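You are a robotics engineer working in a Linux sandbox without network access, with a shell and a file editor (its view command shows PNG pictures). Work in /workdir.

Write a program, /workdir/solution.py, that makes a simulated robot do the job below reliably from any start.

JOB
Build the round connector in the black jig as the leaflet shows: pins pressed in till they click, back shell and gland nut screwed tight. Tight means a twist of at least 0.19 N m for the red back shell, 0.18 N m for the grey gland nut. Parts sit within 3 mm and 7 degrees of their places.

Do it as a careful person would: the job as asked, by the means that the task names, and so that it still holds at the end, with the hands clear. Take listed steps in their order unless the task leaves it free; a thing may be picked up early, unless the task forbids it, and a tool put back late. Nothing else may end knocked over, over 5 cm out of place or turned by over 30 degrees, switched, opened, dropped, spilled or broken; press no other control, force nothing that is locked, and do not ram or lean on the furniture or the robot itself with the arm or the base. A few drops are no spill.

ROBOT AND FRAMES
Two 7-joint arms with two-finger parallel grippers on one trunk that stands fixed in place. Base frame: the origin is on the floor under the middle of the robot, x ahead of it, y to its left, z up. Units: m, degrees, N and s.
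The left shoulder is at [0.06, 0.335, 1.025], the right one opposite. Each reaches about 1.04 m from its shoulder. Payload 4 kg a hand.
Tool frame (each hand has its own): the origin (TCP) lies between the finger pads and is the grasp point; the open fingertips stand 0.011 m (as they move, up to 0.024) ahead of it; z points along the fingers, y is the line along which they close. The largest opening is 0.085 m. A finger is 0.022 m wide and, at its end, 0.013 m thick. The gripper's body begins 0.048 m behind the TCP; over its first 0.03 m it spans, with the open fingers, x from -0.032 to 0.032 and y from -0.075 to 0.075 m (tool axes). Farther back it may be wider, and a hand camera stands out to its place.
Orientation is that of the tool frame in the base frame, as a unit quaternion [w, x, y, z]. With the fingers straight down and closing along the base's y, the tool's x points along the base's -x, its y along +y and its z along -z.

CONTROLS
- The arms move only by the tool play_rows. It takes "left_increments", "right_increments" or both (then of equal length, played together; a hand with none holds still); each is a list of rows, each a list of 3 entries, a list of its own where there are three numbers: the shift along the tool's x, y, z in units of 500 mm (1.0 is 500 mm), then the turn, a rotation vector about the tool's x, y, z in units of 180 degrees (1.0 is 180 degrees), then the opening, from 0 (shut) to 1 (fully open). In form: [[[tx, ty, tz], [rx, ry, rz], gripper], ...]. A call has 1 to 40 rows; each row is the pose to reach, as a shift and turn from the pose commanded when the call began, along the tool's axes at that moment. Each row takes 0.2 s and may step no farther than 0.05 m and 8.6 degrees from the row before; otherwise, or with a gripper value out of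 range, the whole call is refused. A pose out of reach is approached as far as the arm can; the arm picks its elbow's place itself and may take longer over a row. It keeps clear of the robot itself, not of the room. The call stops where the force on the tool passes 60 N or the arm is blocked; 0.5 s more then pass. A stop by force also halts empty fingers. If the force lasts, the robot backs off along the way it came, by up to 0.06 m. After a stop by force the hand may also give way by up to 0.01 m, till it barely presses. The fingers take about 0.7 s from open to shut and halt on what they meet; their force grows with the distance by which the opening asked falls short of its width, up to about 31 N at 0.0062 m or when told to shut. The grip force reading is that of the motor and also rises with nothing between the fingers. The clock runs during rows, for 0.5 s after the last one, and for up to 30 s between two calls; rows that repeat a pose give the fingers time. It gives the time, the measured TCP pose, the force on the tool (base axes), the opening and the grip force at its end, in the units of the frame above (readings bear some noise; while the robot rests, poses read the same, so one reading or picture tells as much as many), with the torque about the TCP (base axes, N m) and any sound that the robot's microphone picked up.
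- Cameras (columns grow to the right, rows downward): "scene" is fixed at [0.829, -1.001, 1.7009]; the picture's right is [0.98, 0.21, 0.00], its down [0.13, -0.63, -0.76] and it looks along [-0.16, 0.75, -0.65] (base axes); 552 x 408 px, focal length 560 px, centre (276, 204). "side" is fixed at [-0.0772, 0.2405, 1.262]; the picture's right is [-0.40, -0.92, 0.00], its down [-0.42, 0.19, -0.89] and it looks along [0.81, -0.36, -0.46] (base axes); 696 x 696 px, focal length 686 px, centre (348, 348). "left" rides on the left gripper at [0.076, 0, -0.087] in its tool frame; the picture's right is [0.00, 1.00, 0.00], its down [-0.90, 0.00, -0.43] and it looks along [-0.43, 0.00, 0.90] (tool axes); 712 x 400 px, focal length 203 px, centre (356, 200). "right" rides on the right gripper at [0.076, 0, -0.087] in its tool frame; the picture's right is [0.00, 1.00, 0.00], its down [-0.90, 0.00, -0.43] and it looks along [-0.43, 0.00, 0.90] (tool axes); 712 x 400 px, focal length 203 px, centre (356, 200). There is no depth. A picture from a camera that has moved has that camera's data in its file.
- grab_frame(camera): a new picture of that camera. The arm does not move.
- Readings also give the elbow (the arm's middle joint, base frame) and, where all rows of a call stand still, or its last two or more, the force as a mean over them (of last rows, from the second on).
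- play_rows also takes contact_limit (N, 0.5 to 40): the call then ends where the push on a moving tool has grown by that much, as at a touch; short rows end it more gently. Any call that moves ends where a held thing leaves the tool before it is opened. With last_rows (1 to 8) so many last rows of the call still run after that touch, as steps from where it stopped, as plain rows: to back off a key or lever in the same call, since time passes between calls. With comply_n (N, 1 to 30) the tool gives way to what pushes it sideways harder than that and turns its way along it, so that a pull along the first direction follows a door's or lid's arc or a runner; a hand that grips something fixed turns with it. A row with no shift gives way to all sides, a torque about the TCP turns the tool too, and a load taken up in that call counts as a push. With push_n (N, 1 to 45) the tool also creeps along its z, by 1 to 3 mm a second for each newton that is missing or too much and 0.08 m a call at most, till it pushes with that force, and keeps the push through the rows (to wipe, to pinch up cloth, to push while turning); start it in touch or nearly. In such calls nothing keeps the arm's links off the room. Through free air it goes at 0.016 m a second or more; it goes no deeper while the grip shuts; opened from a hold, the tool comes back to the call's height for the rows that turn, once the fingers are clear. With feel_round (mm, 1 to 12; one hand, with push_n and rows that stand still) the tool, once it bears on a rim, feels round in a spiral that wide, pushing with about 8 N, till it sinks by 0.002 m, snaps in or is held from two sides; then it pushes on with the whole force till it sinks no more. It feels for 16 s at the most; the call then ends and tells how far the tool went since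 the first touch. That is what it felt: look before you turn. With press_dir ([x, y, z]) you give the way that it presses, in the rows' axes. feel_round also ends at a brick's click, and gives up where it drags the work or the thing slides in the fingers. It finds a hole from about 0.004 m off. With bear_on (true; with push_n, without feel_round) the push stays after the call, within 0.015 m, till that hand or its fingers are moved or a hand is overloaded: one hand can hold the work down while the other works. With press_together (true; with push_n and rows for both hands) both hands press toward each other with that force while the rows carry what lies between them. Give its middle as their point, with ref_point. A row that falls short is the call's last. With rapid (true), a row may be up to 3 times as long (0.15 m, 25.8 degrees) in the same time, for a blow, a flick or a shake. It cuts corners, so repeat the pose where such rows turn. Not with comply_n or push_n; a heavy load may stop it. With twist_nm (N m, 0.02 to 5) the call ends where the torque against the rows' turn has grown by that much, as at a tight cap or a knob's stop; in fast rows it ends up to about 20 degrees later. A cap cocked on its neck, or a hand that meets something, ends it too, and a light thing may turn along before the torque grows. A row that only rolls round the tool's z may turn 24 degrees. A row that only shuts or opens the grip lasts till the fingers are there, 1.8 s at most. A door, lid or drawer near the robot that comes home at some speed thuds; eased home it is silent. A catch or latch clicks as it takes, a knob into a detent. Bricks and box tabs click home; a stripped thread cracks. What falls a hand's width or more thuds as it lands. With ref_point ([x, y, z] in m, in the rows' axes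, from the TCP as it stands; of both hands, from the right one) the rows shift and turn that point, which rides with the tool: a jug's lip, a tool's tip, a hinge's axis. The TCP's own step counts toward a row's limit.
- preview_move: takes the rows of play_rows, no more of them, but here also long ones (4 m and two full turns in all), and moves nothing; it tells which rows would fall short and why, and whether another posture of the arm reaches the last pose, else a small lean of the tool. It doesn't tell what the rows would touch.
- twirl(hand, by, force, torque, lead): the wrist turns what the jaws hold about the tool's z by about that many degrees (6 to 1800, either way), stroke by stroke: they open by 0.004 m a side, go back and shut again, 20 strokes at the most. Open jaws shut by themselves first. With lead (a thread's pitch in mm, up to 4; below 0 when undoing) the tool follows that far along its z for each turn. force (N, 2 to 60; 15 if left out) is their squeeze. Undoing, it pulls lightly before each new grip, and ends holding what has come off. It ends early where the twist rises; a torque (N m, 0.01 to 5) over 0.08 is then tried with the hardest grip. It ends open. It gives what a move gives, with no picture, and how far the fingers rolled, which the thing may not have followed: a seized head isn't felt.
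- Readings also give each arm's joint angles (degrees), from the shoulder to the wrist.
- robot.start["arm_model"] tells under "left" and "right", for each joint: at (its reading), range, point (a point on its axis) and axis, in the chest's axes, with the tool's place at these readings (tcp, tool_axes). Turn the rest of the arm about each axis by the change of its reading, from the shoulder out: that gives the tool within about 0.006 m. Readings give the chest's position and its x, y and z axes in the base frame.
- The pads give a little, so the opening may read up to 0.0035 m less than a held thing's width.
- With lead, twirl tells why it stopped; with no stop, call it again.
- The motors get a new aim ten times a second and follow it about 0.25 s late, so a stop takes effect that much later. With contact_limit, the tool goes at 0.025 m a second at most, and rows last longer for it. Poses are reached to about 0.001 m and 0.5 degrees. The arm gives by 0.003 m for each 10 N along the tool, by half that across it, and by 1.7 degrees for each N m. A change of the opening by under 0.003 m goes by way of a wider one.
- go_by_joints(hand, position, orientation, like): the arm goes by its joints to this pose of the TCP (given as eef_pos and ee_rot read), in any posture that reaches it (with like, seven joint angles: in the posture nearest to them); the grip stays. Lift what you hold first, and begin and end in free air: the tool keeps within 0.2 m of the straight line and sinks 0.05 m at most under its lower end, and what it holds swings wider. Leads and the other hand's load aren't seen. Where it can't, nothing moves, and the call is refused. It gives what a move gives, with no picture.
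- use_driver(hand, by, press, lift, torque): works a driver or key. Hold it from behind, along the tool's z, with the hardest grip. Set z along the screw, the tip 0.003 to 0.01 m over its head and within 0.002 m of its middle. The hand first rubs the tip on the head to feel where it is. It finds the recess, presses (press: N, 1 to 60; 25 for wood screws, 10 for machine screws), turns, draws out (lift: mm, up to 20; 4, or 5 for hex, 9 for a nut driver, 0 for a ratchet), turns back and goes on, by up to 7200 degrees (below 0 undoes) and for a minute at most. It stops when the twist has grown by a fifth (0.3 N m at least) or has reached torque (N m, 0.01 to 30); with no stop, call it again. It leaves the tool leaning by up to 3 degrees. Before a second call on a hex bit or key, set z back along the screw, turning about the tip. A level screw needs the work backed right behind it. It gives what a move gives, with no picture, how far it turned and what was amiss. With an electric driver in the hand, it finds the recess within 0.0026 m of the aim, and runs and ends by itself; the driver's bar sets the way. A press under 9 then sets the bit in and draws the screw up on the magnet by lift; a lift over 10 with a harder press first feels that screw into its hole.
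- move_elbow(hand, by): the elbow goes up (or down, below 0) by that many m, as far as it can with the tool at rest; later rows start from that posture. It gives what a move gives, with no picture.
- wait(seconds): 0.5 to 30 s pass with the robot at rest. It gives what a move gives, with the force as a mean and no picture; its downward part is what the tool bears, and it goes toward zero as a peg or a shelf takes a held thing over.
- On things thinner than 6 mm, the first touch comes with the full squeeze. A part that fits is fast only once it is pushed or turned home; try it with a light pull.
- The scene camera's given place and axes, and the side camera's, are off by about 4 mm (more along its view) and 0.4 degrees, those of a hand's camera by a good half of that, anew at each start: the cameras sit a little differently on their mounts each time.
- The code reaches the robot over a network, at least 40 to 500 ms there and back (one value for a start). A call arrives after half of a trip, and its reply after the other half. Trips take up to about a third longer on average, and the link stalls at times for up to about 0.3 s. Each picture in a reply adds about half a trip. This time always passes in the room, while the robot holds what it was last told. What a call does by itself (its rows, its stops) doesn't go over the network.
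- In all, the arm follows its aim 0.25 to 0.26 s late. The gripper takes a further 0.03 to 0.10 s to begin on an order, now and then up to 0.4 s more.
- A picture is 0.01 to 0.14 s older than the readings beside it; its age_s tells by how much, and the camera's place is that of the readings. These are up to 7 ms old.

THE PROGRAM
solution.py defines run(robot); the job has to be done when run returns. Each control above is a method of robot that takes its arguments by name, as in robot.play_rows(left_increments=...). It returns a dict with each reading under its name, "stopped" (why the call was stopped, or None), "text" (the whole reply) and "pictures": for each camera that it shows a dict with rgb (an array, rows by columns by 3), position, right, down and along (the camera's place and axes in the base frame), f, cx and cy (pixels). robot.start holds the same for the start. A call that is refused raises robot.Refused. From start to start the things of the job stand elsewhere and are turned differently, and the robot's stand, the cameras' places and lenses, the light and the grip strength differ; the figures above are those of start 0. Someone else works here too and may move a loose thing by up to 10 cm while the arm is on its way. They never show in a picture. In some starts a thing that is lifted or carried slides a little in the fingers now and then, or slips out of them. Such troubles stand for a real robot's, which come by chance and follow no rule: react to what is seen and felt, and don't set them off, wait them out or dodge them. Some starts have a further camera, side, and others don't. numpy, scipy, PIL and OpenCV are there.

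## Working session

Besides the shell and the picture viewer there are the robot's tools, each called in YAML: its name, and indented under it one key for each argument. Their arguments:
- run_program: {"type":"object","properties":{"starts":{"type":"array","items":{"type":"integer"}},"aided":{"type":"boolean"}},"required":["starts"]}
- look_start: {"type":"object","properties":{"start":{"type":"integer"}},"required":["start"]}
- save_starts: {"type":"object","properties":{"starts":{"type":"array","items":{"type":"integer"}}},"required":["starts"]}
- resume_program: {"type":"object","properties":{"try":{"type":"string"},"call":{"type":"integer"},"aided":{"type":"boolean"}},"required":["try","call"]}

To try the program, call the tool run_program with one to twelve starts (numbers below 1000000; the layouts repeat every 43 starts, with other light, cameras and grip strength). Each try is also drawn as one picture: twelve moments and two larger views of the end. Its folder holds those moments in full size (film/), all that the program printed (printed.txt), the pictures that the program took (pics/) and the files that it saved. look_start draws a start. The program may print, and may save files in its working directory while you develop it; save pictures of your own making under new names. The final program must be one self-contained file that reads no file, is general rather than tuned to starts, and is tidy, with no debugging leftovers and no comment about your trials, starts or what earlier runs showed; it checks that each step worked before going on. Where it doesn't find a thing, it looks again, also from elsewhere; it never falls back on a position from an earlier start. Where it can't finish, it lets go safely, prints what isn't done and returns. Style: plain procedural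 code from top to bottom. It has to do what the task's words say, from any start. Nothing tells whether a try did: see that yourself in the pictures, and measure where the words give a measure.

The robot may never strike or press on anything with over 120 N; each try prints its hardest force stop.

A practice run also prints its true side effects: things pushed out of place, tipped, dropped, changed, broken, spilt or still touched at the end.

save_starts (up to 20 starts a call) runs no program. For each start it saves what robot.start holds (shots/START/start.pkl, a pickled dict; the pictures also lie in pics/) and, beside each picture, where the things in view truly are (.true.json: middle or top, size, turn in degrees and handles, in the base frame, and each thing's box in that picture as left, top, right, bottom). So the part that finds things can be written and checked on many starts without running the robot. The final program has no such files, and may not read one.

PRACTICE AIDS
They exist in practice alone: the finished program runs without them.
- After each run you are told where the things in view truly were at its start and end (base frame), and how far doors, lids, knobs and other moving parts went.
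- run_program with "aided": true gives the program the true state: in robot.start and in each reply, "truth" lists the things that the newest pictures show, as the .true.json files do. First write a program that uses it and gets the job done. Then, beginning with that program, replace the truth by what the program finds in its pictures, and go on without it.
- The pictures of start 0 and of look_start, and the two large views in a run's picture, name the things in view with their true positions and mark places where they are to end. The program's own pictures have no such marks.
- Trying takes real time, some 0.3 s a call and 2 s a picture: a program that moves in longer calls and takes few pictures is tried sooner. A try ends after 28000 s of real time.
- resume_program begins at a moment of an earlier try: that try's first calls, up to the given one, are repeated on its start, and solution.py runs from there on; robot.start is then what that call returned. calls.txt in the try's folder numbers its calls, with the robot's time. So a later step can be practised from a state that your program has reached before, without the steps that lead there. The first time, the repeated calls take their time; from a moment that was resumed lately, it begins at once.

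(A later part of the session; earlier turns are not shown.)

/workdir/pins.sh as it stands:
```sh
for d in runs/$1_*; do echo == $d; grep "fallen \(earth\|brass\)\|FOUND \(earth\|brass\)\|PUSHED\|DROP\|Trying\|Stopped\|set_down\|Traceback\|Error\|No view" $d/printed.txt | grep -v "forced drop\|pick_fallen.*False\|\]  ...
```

```bash
cd /workdir && bash pins.sh 036 | cut -c1-150 | awk '/2153|2187/{p=1} /2159|2166|2174|2181/{p=0} p' | head -130
```

```text
== runs/036_start2153
[71] FORCED DROP earth 2 17 (455.3 -170.4 806.8 y96.7 t0.8)
[78] FOUND earth (438.4 -181.9 743.9 y-0.0 t0.0) ERR [-17.6 -10.9 -46.1] tilt 0
[98] FOUND earth (456.3 -172.1 790.8 y-0.0 t0.9) ERR [ 0.  -0.6  0.8] tilt 0
[127] FORCED DROP brass 1 4 9 (431.0 -282.1 802.0 y91.5 t0.2)
[148] FOUND brass 1 (431.7 -281.0 739.9 y7.0 t0.0) ERR [-0.3  0.   0.4] tilt 0
[184] FORCED DROP brass 2 1 11 (444.4 -191.6 807.4 y95.3 t0.3)
[191] FOUND brass 2 (443.8 -190.9 746.9 y0.0 t0.0) ERR [-0.2  0.1  0.4] tilt 0
[222] FORCED DROP brass 3 12 16 (401.1 -338.7 831.9 y76.2 t0.3)
[239] fallen brass 3 (429.2 -398.2 753.1 y177.5 t89.6) q 0.08 colour 0.00 ERR [ -1.2 -54.8 -31.7] tilt 0
[255] FOUND brass 3 (452.8 -271.3 743.0 y-0.6 t88.0) ERR [-0.7 -0.6  0.1] tilt 87
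[258] pick_fallen brass 3 True right cost 2.5 yaw -91 lean 0 open 0.075 slide 0 []
[271] set_down brass 3 (644.6 -105.1 743.0 y-60.6 t88.0) lean 0
[279] FOUND brass 3 (646.0 -102.7 743.0 y-59.1 t88.0) ERR [ 0.2 -0.7  0.1] tilt 87
[281] pick_fallen brass 3 True right cost 0.0 yaw -59 lean 0 open 0.024 slide 0 []
[294] set_down brass 3 (669.3 -105.2 743.0 y-60.0 t88.0) lean 0
[302] FOUND brass 3 (669.3 -104.8 743.0 y-59.6 t88.0) ERR [0.3 0.  0.1] tilt 87
[305] pick_fallen brass 3 True right cost 0.5 yaw -60 lean 0 open 0.02 slide 0 []
[315] set_down brass 3 (644.3 -105.2 743.0 y-60.0 t88.0) lean 0
[323] FOUND brass 3 (643.6 -103.5 743.0 y-59.6 t88.0) ERR [0.5 0.3 0.1] tilt 87
[326] pick_fallen brass 3 True right cost 0.6 yaw -60 lean -20 open 0.024 slide 0 []
[340] set_down brass 3 (654.5 -101.5 743.0 y-80.0 t88.0) lean -20
[348] FOUND brass 3 (654.6 -101.6 743.0 y-79.6 t88.0) ERR [ 0.2 -0.6  0.1] tilt 87
[351] pick_fallen brass 3 True right cost 0.2 yaw -80 lean 0 open 0.024 slide 0 []
[360] set_down brass 3 (604.5 -101.5 743.0 y-80.0 t88.0) lean 0
[368] FOUND brass 3 (604.6 -100.9 743.0 y-80.1 t88.0) ERR [0.  0.1 0.1] tilt 87
[370] pick_fallen brass 3 True right cost 0.4 yaw 100 lean 10 open 0.024 slide 0 []
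[383] set_down brass 3 (569.3 -105.2 743.0 y-60.0 t88.0) lean 10
[391] FOUND brass 3 (569.5 -104.3 743.0 y-60.5 t88.0) ERR [-0.1  0.3  0.1] tilt 87
Trying again: the brass 3 could not be taken
[400] FOUND brass 3 (570.0 -103.8 743.0 y-61.3 t88.0) ERR [0.2 0.5 0.1] tilt 87
[403] pick_fallen brass 3 True right cost 0.0 yaw -61 lean 0 open 0.024 slide 0 []
[412] set_down brass 3 (594.3 -105.2 743.0 y-60.0 t88.0) lean 0
[420] FOUND brass 3 (594.6 -104.5 743.0 y-60.6 t88.0) ERR [0.1 0.  0.1] tilt 87
[423] pick_fallen brass 3 True right cost 0.5 yaw -61 lean 0 open 0.02 slide 0 []
[432] set_down brass 3 (619.3 -105.2 743.0 y-60.0 t88.0) lean 0
[440] FOUND brass 3 (619.0 -105.5 743.0 y-60.0 t88.0) ERR [0.7 0.3 0.1] tilt 87
[443] pick_fallen brass 3 True right cost 0.1 yaw -60 lean 0 open 0.024 slide 0 []
Trying again: the arm was stopped on its way: stopped in row 8 (right hand): the held thing left the tool; the commanded pose is n
[460] FOUND brass 3 (590.7 -96.0 743.0 y-59.9 t88.0) ERR [-0.5 -0.2  0.1] tilt 87
[463] pick_fallen brass 3 True right cost 0.6 yaw -60 lean -20 open 0.024 slide 0 []
[473] set_down brass 3 (629.5 -101.5 743.0 y-80.1 t88.0) lean -20
[481] FOUND brass 3 (630.0 -102.0 743.0 y-80.3 t88.0) ERR [ 0.3 -0.   0.1] tilt 87
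[484] pick_fallen brass 3 True right cost 0.3 yaw -80 lean 0 open 0.024 slide 0 []
[498] set_down brass 3 (579.5 -101.5 743.0 y-80.0 t88.0) lean 0
[506] FOUND brass 3 (579.7 -101.0 743.0 y-80.7 t88.0) ERR [-0.2 -0.1  0.1] tilt 87
[508] pick_fallen brass 3 True right cost 0.1 yaw 99 lean 0 open 0.024 slide 0 []
[521] set_down brass 3 (544.3 -80.2 743.0 y-60.1 t88.0) lean 0
[529] FOUND brass 3 (544.2 -79.7 743.0 y-60.2 t88.0) ERR [-0.2 -0.1  0.1] tilt 87
[531] pick_fallen brass 3 True right cost 0.5 yaw -60 lean 0 open 0.02 slide 0 []
[542] set_down brass 3 (569.3 -80.2 743.0 y-60.0 t88.0) lean 0
[550] FOUND brass 3 (568.8 -79.5 743.0 y-59.8 t88.0) ERR [-0.3  0.3  0.1] tilt 87
[552] pick_fallen brass 3 True right cost 0.2 yaw 120 lean 10 open 0.024 slide 0 []
[563] set_down brass 3 (544.3 -105.2 743.0 y-60.1 t88.0) lean 10
[571] FOUND brass 3 (544.7 -104.6 743.0 y-60.7 t88.0) ERR [ 0.1 -0.1  0.1] tilt 87
[573] pick_fallen brass 3 True right cost 0.0 yaw -61 lean 0 open 0.024 slide 0 []
[586] set_down brass 3 (554.5 -101.5 743.0 y-80.0 t88.0) lean 0
[594] FOUND brass 3 (554.1 -101.9 743.0 y-79.5 t88.0) ERR [-0.2  0.2  0.1] tilt 87
Trying again: the brass 3 could not be taken
[603] FOUND brass 3 (554.8 -101.9 743.0 y-80.1 t88.0) ERR [0.2 0.1 0.1] tilt 87
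[606] pick_fallen brass 3 True right cost 3.9 yaw 100 lean -30 open 0.024 slide 0 [(-76, 58)]
[645] FORCED DROP brass 4 10 18 (421.5 -266.4 801.3 y100.9 t0.6)
[666] FOUND brass 4 (419.7 -266.7 743.0 y3.2 t88.0) ERR [ 0.2 -0.9  0.1] tilt 87
[668] pick_fallen brass 4 True right cost 3.6 yaw -87 lean 0 open 0.075 slide 0 []
[682] set_down brass 4 (542.7 -81.2 743.0 y-56.8 t88.0) lean 0
[690] FOUND brass 4 (544.4 -80.4 743.0 y-55.8 t88.0) ERR [0.1 0.6 0.1] tilt 87
[692] pick_fallen brass 4 True right cost 0.0 yaw -56 lean 0 open 0.024 slide 0 []
[705] set_down brass 4 (594.3 -105.2 743.0 y-60.0 t88.0) lean 0
[713] FOUND brass 4 (595.4 -104.9 743.0 y-60.2 t88.0) ERR [ 0.1 -0.2  0.1] tilt 87
[716] pick_fallen brass 4 True right cost 0.5 yaw -60 lean 0 open 0.02 slide 0 []
[725] set_down brass 4 (644.3 -105.2 743.0 y-60.0 t88.0) lean 0
[733] FOUND brass 4 (644.2 -104.8 743.0 y-59.9 t88.0) ERR [-0.  -0.   0.1] tilt 87
[736] pick_fallen brass 4 True right cost 0.0 yaw -60 lean 0 open 0.024 slide 0 []
[746] set_down brass 4 (669.3 -105.2 743.0 y-60.0 t88.0) lean 0
[754] FOUND brass 4 (670.1 -105.0 743.0 y-59.5 t88.0) ERR [ 0.1 -0.2  0.1] tilt 87
[757] pick_fallen brass 4 True right cost 0.5 yaw -60 lean 0 open 0.02 slide 0 []
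[766] set_down brass 4 (654.5 -101.5 743.0 y-80.0 t88.0) lean 0
[774] FOUND brass 4 (654.9 -101.2 743.0 y-79.7 t88.0) ERR [ 0.6 -0.1  0.1] tilt 87
[777] pick_fallen brass 4 True right cost 0.1 yaw -80 lean -10 open 0.024 slide 0 []
[790] set_down brass 4 (679.5 -101.5 743.0 y-80.0 t88.0) lean -10
[798] FOUND brass 4 (679.2 -101.7 743.0 y-79.6 t88.0) ERR [-0.1 -0.7  0.1] tilt 87
Trying again: the brass 4 could not be taken
[807] FOUND brass 4 (679.3 -101.9 743.0 y-79.4 t88.0) ERR [ 0.  -0.8  0.1] tilt 87
[809] pick_fallen brass 4 True right cost 0.5 yaw -79 lean 0 open 0.02 slide 0 []
[822] set_down brass 4 (629.5 -101.5 743.0 y-80.0 t88.0) lean 0
[830] FOUND brass 4 (629.1 -100.5 743.0 y-79.5 t88.0) ERR [-0.2 -0.4  0.1] tilt 87
[833] pick_fallen brass 4 True right cost 0.1 yaw -79 lean -10 open 0.024 slide 0 []
[842] set_down brass 4 (604.5 -101.5 743.0 y-80.0 t88.0) lean -10
[850] FOUND brass 4 (603.9 -101.6 743.0 y-79.5 t88.0) ERR [-0.4 -0.6  0.1] tilt 87
[852] pick_fallen brass 4 True right cost 0.3 yaw 100 lean 10 open 0.024 slide 0 []
[862] set_down brass 4 (569.3 -105.2 743.0 y-59.9 t88.0) lean 10
[870] FOUND brass 4 (569.0 -104.8 743.0 y-61.0 t88.0) ERR [ 0.3 -0.3  0.1] tilt 87
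[872] pick_fallen brass 4 True right cost 0.0 yaw -61 lean 0 open 0.024 slide 0 []
[885] set_down brass 4 (619.3 -105.2 743.0 y-60.0 t88.0) lean 0
[893] FOUND brass 4 (618.6 -105.4 743.0 y-59.6 t88.0) ERR [-0.4  0.5  0.1] tilt 87
[896] pick_fallen brass 4 True right cost 0.5 yaw -60 lean 0 open 0.02 slide 0 []
[910] set_down brass 4 (569.3 -80.2 743.0 y-60.0 t88.0) lean 0
[918] FOUND brass 4 (569.9 -80.1 743.0 y-60.4 t88.0) ERR [0.4 0.5 0.1] tilt 87
[921] pick_fallen brass 4 True right cost 0.1 yaw -60 lean -10 open 0.024 slide 0 []
[930] set_down brass 4 (544.3 -105.2 743.0 y-60.0 t88.0) lean -10
[938] FOUND brass 4 (544.2 -104.6 743.0 y-59.9 t88.0) ERR [-0.1  0.2  0.1] tilt 87
Trying again: the brass 4 could not be taken
[947] FOUND brass 4 (544.4 -104.5 743.0 y-60.1 t88.0) ERR [0.1 0.2 0.1] tilt 87
[950] pick_fallen brass 4 True right cost 0.0 yaw 120 lean 0 open 0.024 slide 0 []
[963] set_down brass 4 (544.3 -80.2 743.0 y-60.0 t88.0) lean 0
[971] FOUND brass 4 (544.6 -80.5 743.0 y-60.4 t88.0) ERR [0.2 0.2 0.1] tilt 87
[973] pick_fallen brass 4 True right cost 0.5 yaw -60 lean 0 open 0.02 slide 0 []
[983] set_down brass 4 (544.3 -105.2 743.0 y-60.0 t88.0) lean 0
[991] FOUND brass 4 (544.3 -104.6 743.0 y-60.7 t88.0) ERR [-0.3 -0.   0.1] tilt 87
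[994] pick_fallen brass 4 True right cost 0.1 yaw -61 lean 10 open 0.024 slide 0 []
[1007] set_down brass 4 (579.5 -101.5 743.0 y-80.0 t88.0) lean 9
[1015] FOUND brass 4 (579.5 -101.8 743.0 y-80.2 t88.0) ERR [-0.2  0.2  0.1] tilt 87
[1017] pick_fallen brass 4 True right cost 2.3 yaw 100 lean -20 open 0.024 slide 0 [(-76, 68)]
== runs/036_start2187
[72] FORCED DROP earth 3 15 (487.8 179.4 804.0 y98.7 t0.4)
[93] FOUND earth (488.3 179.4 739.8 y-59.9 t0.0) ERR [ 0.3  0.4 -0.2] tilt 0
[128] FOUND brass 1 (448.4 230.8 746.8 y0.0 t0.0) ERR [ 0.4 -0.2  0.3] tilt 0
[143] FORCED DROP brass 1 2 17 (449.0 211.6 806.2 y-1.9 t0.5)
[150] FOUND brass 1 (465.5 129.5 746.8 y0.0 t0.0) ERR [ 0.5 -0.5  0.3] tilt 0
[195] FOUND brass 2 (447.9 207.3 793.4 y-93.2 t87.1) ERR [ 0.2 -0.1  0.9] tilt 87
[198] pick_fallen brass 2 True right cost 2.2 yaw 87 lean -20 open 0.024 slide 0 [(-90, 67)]
Trying again: the fingers met something beside the brass 2
[205] FOUND brass 2 (442.5 263.8 746.8 y-0.0 t0.0) ERR [-0.5 -0.2  0.3] tilt 0
[221] FORCED DROP brass 2 16 22 (570.7 62.6 808.1 y-75.1 t0.3)
[242] FOUND brass 2 (448.0 207.3 794.0 y-93.1 t88.0) ERR [ 0.2 -0.2  1.1] tilt 87
[245] pick_fallen brass 2 True right cost 4.3 yaw -93 lean 50 open 0.024 slide 0 [(-48, -38)]
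Trying again: the fingers met something beside the brass 2
[258] FOUND brass 2 (448.2 207.4 793.7 y-93.7 t87.5) ERR [0.1 0.  1. ] tilt 87
[260] pick_fallen brass 2 True right cost 4.3 yaw 86 lean -20 open 0.024 slide 0 [(-90, 67)]
Trying again: the fingers met something beside the brass 2
```

```bash
cd /workdir && for s in 2159; do echo == $s; grep -v "choose\|checkpoint\|MISHAP" runs/036_start$s/printed.txt | cut -c1-250 | sed -n '1,5p;22,62p'; done
```

```text
== 2159
[0 0s] survey 0.7400000000000001 {'leaflet': '(885.0 155.0 740.0 y-39.0 t0.0)', 'jig': '(645.0 5.0 740.0 y-0.0 t0.0)', 'rack': '(557.5 230.0 740.0 y148.0 t0.0)', 'earth': '(557.5 230.0 744.0 y148.0 t0.0)', 'back': '(542.5 -40.0 740.0 y-0.0 t0.0)', 'i
[3 25s] UNWOUND [-6.  4. -6. 95.  0. 81.  0.]
[15 53s] play_rows {'stopped': 'TOUCH z793.7'} [-0.1, 0.3, 1.4] w 0.0
[16 54s] play_rows {'push': "{'push_n': 3} z793.9"} [-0.5, 1.7, 4.2] w 0.0
[17 56s] calibrated left (643.5 7.0 739.8 y-45.0 t0.0) [ 0.37  1.99 -3.31  0.91 -0.71  3.18] 0.91
[54 132s] held insert q 0.81 [-1.24  0.05 38.28] axis [ 0.29 -0.12] w 0.0452
[54 132s]        ERR [ 0.3 -0.1 -0.6] tilt 0 dyaw 0.4
[56 140s] held insert q 0.83 [-1.38  0.03 38.24] axis [ 0.37 -0.12] w 0.0452
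[56 140s]        ERR [ 0.2  0.1 -0.4] tilt 0 dyaw 0.4
[58 143s] play_rows {'stopped': 'TOUCH z808.2'} [-0.1, 0.8, 1.2] w 0.0452
[58 143s] set_in insert [0.4  1.65 0.19]
[62 148s] play_rows {'stopped': 'TOUCH z819.9'} [-0.5, -0.3, 1.4] w 0.0001
[62 148s] touch insert proud 0.5
[63 150s] play_rows {'push': "{'push_n': 8} z819.9"} [-1.3, 0.9, 8.8] w 0.0001
[66 152s] seated insert q 0.82 off [ 0.45  0.83 -0.2 ] ERR [-0.2 -0.5 -0.4] tilt 0 dyaw 0.1
[68 157s] look_for earth True (558.7 227.5 743.8 y148.0 t0.0) q 0.62
[68 157s]        ERR [-0.3 -0.5 -0.2] tilt 0 dyaw -0.0
[68 157s] rack (558.7 227.5 739.8 y148.0 t0.0) [{'centre': [0.559, 0.228, 0.765], 'yaw': -34.0, 'tilt': 0, 'foot_top_z': [0.74, 0.79]}]
[75 168s] picked earth [-0.24 -0.16 78.74] axis [0.33 0.16]
[76 168s] held earth q 0.75 [ 0.48 -0.41 78.85] axis [-0.01  0.28] w 0.0113
[76 168s]        ERR [-0.7  0.  -0.9] tilt 0 dyaw 0.0
[77 171s] FORCED DROP earth 9 15 (621.2 88.4 799.1 y169.3 t0.7)
Trying again: forced drop
[98 217s] fallen earth (622.1 88.2 740.4 y-0.0 t0.3) q 0.77 colour 0.87 ERR [0.2 0.  0.4] tilt 0 dyaw -0.0
[98 217s] examined [622.93  87.85 795.71] 0.77
[98 217s] FOUND earth (622.3 88.0 739.8 y0.6 t0.0) ERR [ 0.3  0.  -0.2] tilt 0 dyaw -0.0
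[100 239s] look_for earth True (622.2 87.7 739.8 y0.6 t0.0) q 0.72
[100 239s]        ERR [ 0.2 -0.3 -0.2] tilt 0 dyaw -0.0
[100 239s] rack (622.2 87.7 739.8 y148.0 t0.0) [{'centre': [0.559, 0.228, 0.765], 'yaw': -34.0, 'tilt': 0, 'foot_top_z': [0.74, 0.79]}]
[102 243s] look_for earth True (621.9 87.7 739.8 y0.6 t0.0) q 0.75
[102 243s]        ERR [-0.1 -0.3 -0.2] tilt 0 dyaw -0.0
[102 243s] rack (621.9 87.7 739.8 y148.0 t0.0) [{'centre': [0.559, 0.228, 0.765], 'yaw': -34.0, 'tilt': 0, 'foot_top_z': [0.74, 0.79]}]
[111 256s] picked earth [-8.89 -0.14 79.27] axis [8.05 0.14]
[112 256s] held earth q 0.83 [-8.68 -0.47 79.37] axis [8.   0.31] w 0.0111
[112 256s]        ERR [-0.  -0.4 -0.3] tilt 1 dyaw -0.0
[114 259s] held earth q 0.8 [-8.09 -0.19 79.52] axis [7.74 0.18] w 0.0111
[114 259s]        ERR [-0.7 -0.3 -0.6] tilt 0 dyaw -0.0
[120 267s] set_in earth [-0.06 -0.81 13.15]
[125 274s] play_rows {'stopped': 'TOUCH z839.8', 'heard': 'snap'} [-0.3, -0.2, 1.0] w 0.0
[125 274s] touch earth proud 0.4
[126 276s] play_rows {'push': "{'push_n': 8} z839.6"} [-0.9, -0.6, 7.9] w 0.0
[129 281s] look_for brass 1 False (679.5 51.7 746.8 y148.0 t0.0) q 0.11
[129 281s]        ERR [  63.5 -138.3    0.3] tilt 0 dyaw -0.0
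[131 285s] look_for brass 1 False (679.5 51.7 746.8 y-0.0 t0.0) q 0.16
[131 285s]        ERR [  63.5 -138.3    0.3] tilt 0 dyaw 0.0
[147 328s] fallen brass 1 (615.6 188.9 747.2 y-0.0 t1.0) q 0.63 colour 0.60 ERR [-0.5 -0.6  0.7] tilt 0 dyaw 0.0
```

```bash
cd /workdir && for s in 2181; do echo == $s; grep -v "choose\|checkpoint\|MISHAP" runs/036_start$s/printed.txt | cut -c1-420 | awk '/survey/ || /rack \(/ || /look_for (earth|brass)/ || /DROP/ || /FOUND/' | head -20; done
```

```text
== 2181
[0 0s] survey 0.7400000000000001 {'leaflet': '(745.0 240.0 740.0 y-42.0 t0.0)', 'jig': '(575.0 15.0 740.0 y-0.0 t0.0)', 'rack': '(465.0 227.5 740.0 y114.0 t0.0)', 'earth': '(465.0 227.5 744.0 y114.0 t0.0)', 'back': '(585.0 -117.5 740.0 y-0.0 t0.0)', 'insert': '(387.5 145.0 740.0 y-0.0 t0.0)', 'spacer': '(687.5 -245.0 740.0 y-0.0 t0.0)', 'ring': '(840.0 -165.0 740.0 y-0.0 t0.0)', 'shell': '(402.5 30.0 740.0 y-0.0 t0.0
[15 46s] survey 0.7398636479149833 {'leaflet': '(749.2 240.5 739.9 y-42.0 t0.0)', 'jig': '(572.6 7.2 739.9 y-44.7 t0.0)', 'rack': '(464.2 228.0 739.9 y114.0 t0.0)', 'earth': '(464.2 228.0 743.9 y114.0 t0.0)', 'back': '(586.7 -119.5 739.9 y-0.0 t0.0)', 'insert': '(386.7 143.0 739.9 y-0.0 t0.0)', 'spacer': '(686.7 -247.0 739.9 y-0.0 t0.0)', 'ring': '(839.2 -164.5 739.9 y-0.0 t0.0)', 'shell': '(401.7 28.0 739.9 y-0.0 t0
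[70 155s] look_for earth True (464.8 224.3 743.9 y114.0 t0.0) q 0.62
[70 155s] rack (464.8 224.3 739.9 y114.0 t0.0) [{'centre': [0.465, 0.225, 0.765], 'yaw': -66.0, 'tilt': 0, 'foot_top_z': [0.74, 0.79]}]
[81 169s] FORCED DROP earth 4 18 (522.0 205.4 804.2 y109.9 t0.4)
[102 215s] FOUND earth (520.7 203.6 739.9 y-0.2 t0.0) ERR [-0.3 -0.4 -0.1] tilt 0 dyaw 0.0
[104 240s] look_for earth True (520.3 203.9 739.9 y-0.2 t0.0) q 0.64
[104 240s] rack (520.3 203.9 739.9 y114.0 t0.0) [{'centre': [0.465, 0.225, 0.765], 'yaw': -66.0, 'tilt': 0, 'foot_top_z': [0.74, 0.79]}]
[106 244s] look_for earth True (520.6 203.6 739.9 y-0.2 t0.0) q 0.79
[106 244s] rack (520.6 203.6 739.9 y114.0 t0.0) [{'centre': [0.465, 0.225, 0.765], 'yaw': -66.0, 'tilt': 0, 'foot_top_z': [0.74, 0.79]}]
[132 282s] look_for brass 1 True (492.5 162.4 746.9 y114.0 t0.0) q 0.65
[132 282s] rack (520.6 203.6 739.9 y114.0 t0.0) [{'centre': [0.465, 0.225, 0.765], 'yaw': -66.0, 'tilt': 0, 'foot_top_z': [0.74, 0.79]}]
[134 287s] look_for brass 1 True (492.2 162.5 746.9 y114.0 t0.0) q 0.66
[134 287s] rack (520.6 203.6 739.9 y114.0 t0.0) [{'centre': [0.465, 0.225, 0.765], 'yaw': -66.0, 'tilt': 0, 'foot_top_z': [0.74, 0.79]}]
[144 300s] FORCED DROP brass 1 1 14 (491.2 163.4 801.7 y114.0 t0.3)
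```

```bash
cd /workdir && grep -v "choose\|checkpoint\|MISHAP\|\]        ERR" runs/036_start2153/printed.txt | awk '/^\[7[0-9] |^\[8[0-9] |^\[9[0-9] |^\[10[0-5] |^\[27[0-9] |^\[28[0-9] |^\[36[0-9] |^\[37[0-9] |^\[59[0-9] |^\[60[0-9] /' | cut -c1-260; ls runs/036_start2153/ | grep state | tr '\n' ' '; cat t11.py | head -40
```

```text
[70 154s] held earth q 0.72 [ 0.55  0.09 80.78] axis [-0.96  0.04] w 0.0112
[71 156s] FORCED DROP earth 2 17 (455.3 -170.4 806.8 y96.7 t0.8)
[78 167s] look_for earth True (438.4 -181.9 743.9 y-0.0 t0.0) q 0.54
[78 167s] FOUND earth (438.4 -181.9 743.9 y-0.0 t0.0) ERR [-17.6 -10.9 -46.1] tilt 0 dyaw -0.0
[80 172s] look_for earth False (438.4 -181.9 743.9 y-0.0 t0.0) q 0.43
[82 177s] look_for earth False (438.4 -181.9 743.9 y-0.0 t0.0) q 0.38
[98 220s] fallen earth (456.3 -172.1 790.8 y-0.0 t0.9) q 0.65 colour 0.84 ERR [ 0.  -0.6  0.8] tilt 0 dyaw 0.0
[98 220s] examined [ 454.39 -171.17  835.51] 0.65
[98 220s] FOUND earth (456.3 -172.1 790.8 y-0.0 t0.9) ERR [ 0.  -0.6  0.8] tilt 0 dyaw 0.0
[271 590s] set_down brass 3 (644.6 -105.1 743.0 y-60.6 t88.0) lean 0
[279 610s] fallen brass 3 (645.7 -102.6 746.5 y-59.0 t90.9) q 0.74 colour 0.88 ERR [-0.  -0.6  2. ] tilt 87 dyaw 0.0
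[279 610s] examined [ 660.  -132.5  744.1] 0.74
[279 610s] FOUND brass 3 (646.0 -102.7 743.0 y-59.1 t88.0) ERR [ 0.2 -0.7  0.1] tilt 87 dyaw 0.0
[279 610s] options brass 3 []
[279 610s] options brass 3 [(0.0, 'r', 0, 0.024), (0.1, 'r', -10, 0.024), (0.5, 'r', 0, 0.02), (0.6, 'r', -20, 0.024)]
[281 639s] pick_fallen brass 3 True right cost 0.0 yaw -59 lean 0 open 0.024 slide 0 [] [ -0.  67. -45.  57.  43.  71.  83.]
[289 648s] picked brass 3 [53.37  0.03 21.07] axis [-57.27  -0.03]
[360 845s] set_down brass 3 (604.5 -101.5 743.0 y-80.0 t88.0) lean 0
[368 862s] fallen brass 3 (605.0 -100.4 745.2 y-80.8 t88.9) q 0.70 colour 0.90 ERR [0.1 0.6 1.9] tilt 87 dyaw 0.0
[368 862s] examined [ 610.  -132.5  744.1] 0.7
[368 862s] FOUND brass 3 (604.6 -100.9 743.0 y-80.1 t88.0) ERR [0.  0.1 0.1] tilt 87 dyaw 0.0
[368 862s] options brass 3 [(6.9, 'r', -10, 0.024)]
[368 862s] options brass 3 [(0.4, 'r', 10, 0.024), (0.5, 'r', 0, 0.02), (0.5, 'r', 0, 0.024), (0.6, 'r', -20, 0.024)]
[370 882s] pick_fallen brass 3 True right cost 0.4 yaw 100 lean 10 open 0.024 slide 0 [] [  21.   53.   -4.   72.   16.   58. -112.]
[378 891s] picked brass 3 [-54.79   0.06  14.59] axis [56.74 -0.06]
[594 1485s] fallen brass 3 (554.4 -101.7 744.5 y-79.9 t88.6) q 0.71 colour 0.96 ERR [-0.1  0.3  1.3] tilt 87 dyaw -0.0
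[594 1485s] examined [ 560.  -132.5  744.1] 0.71
[594 1485s] FOUND brass 3 (554.1 -101.9 743.0 y-79.5 t88.0) ERR [-0.2  0.2  0.1] tilt 87 dyaw 0.0
[603 1518s] fallen brass 3 (554.9 -101.5 745.3 y-80.4 t88.9) q 0.68 colour 0.97 ERR [0.1 0.4 1.9] tilt 87 dyaw 0.0
[603 1518s] examined [ 559.77 -132.84  744.13] 0.68
[603 1518s] FOUND brass 3 (554.8 -101.9 743.0 y-80.1 t88.0) ERR [0.2 0.1 0.1] tilt 87 dyaw 0.0
[603 1518s] options brass 3 [(1.8, 'r', -10, 0.024), (1.9, 'r', -20, 0.024), (3.9, 'r', -30, 0.024), (10.9, 'r', -40, 0.024)]
[606 1543s] pick_fallen brass 3 True right cost 3.9 yaw 100 lean -30 open 0.024 slide 0 [(-76, 58)] [-10.  52. -19.  88. -20.  47. -68.]
state_0015_shell.pkl state_0037_insert.pkl state_0063_earth.pkl state_0073_mishap.pkl state_0119_brass1.pkl state_0129_mishap.pkl state_0173_brass2.pkl state_0186_mishap.pkl state_0214_brass3.pkl state_0224_mishap.pkl state_0391_mishap.pkl state_0449_mishap.pkl state_0594_mishap.pkl state_0630_brass4.pkl state_0647_mishap.pkl state_0798_mishap.pkl state_0938_mishap.pkl from off import *
import sys
S.update(pickle.load(open(sys.argv[1],'rb')))
for h in HANDS:
    T=tool(h); print(h,ps(T),'lean',leaning(T),S['now'][h+'_joint angles'],S['now'][h+'_elbow'],'room',room_at(h,T),room_at(h,T,0.2))
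    b=hand_balls(h,T,S['now'][h+'_width']); print(np.round((b[:,2]-b[:,3]-S['bench'])*1000)); print(np.round((gaps(b[:,:3])-b[:,3])*1000))
    print('wrist',T[:3,3]-WRIST*T[:3,2])
print(S['busy'],S['builder'],S['held'] and S['held']['name'], S['bench'], ps(S['outline'][0]),S['outline'][1])
for k,p in S['things'].items(): print(k,ps(p))
```

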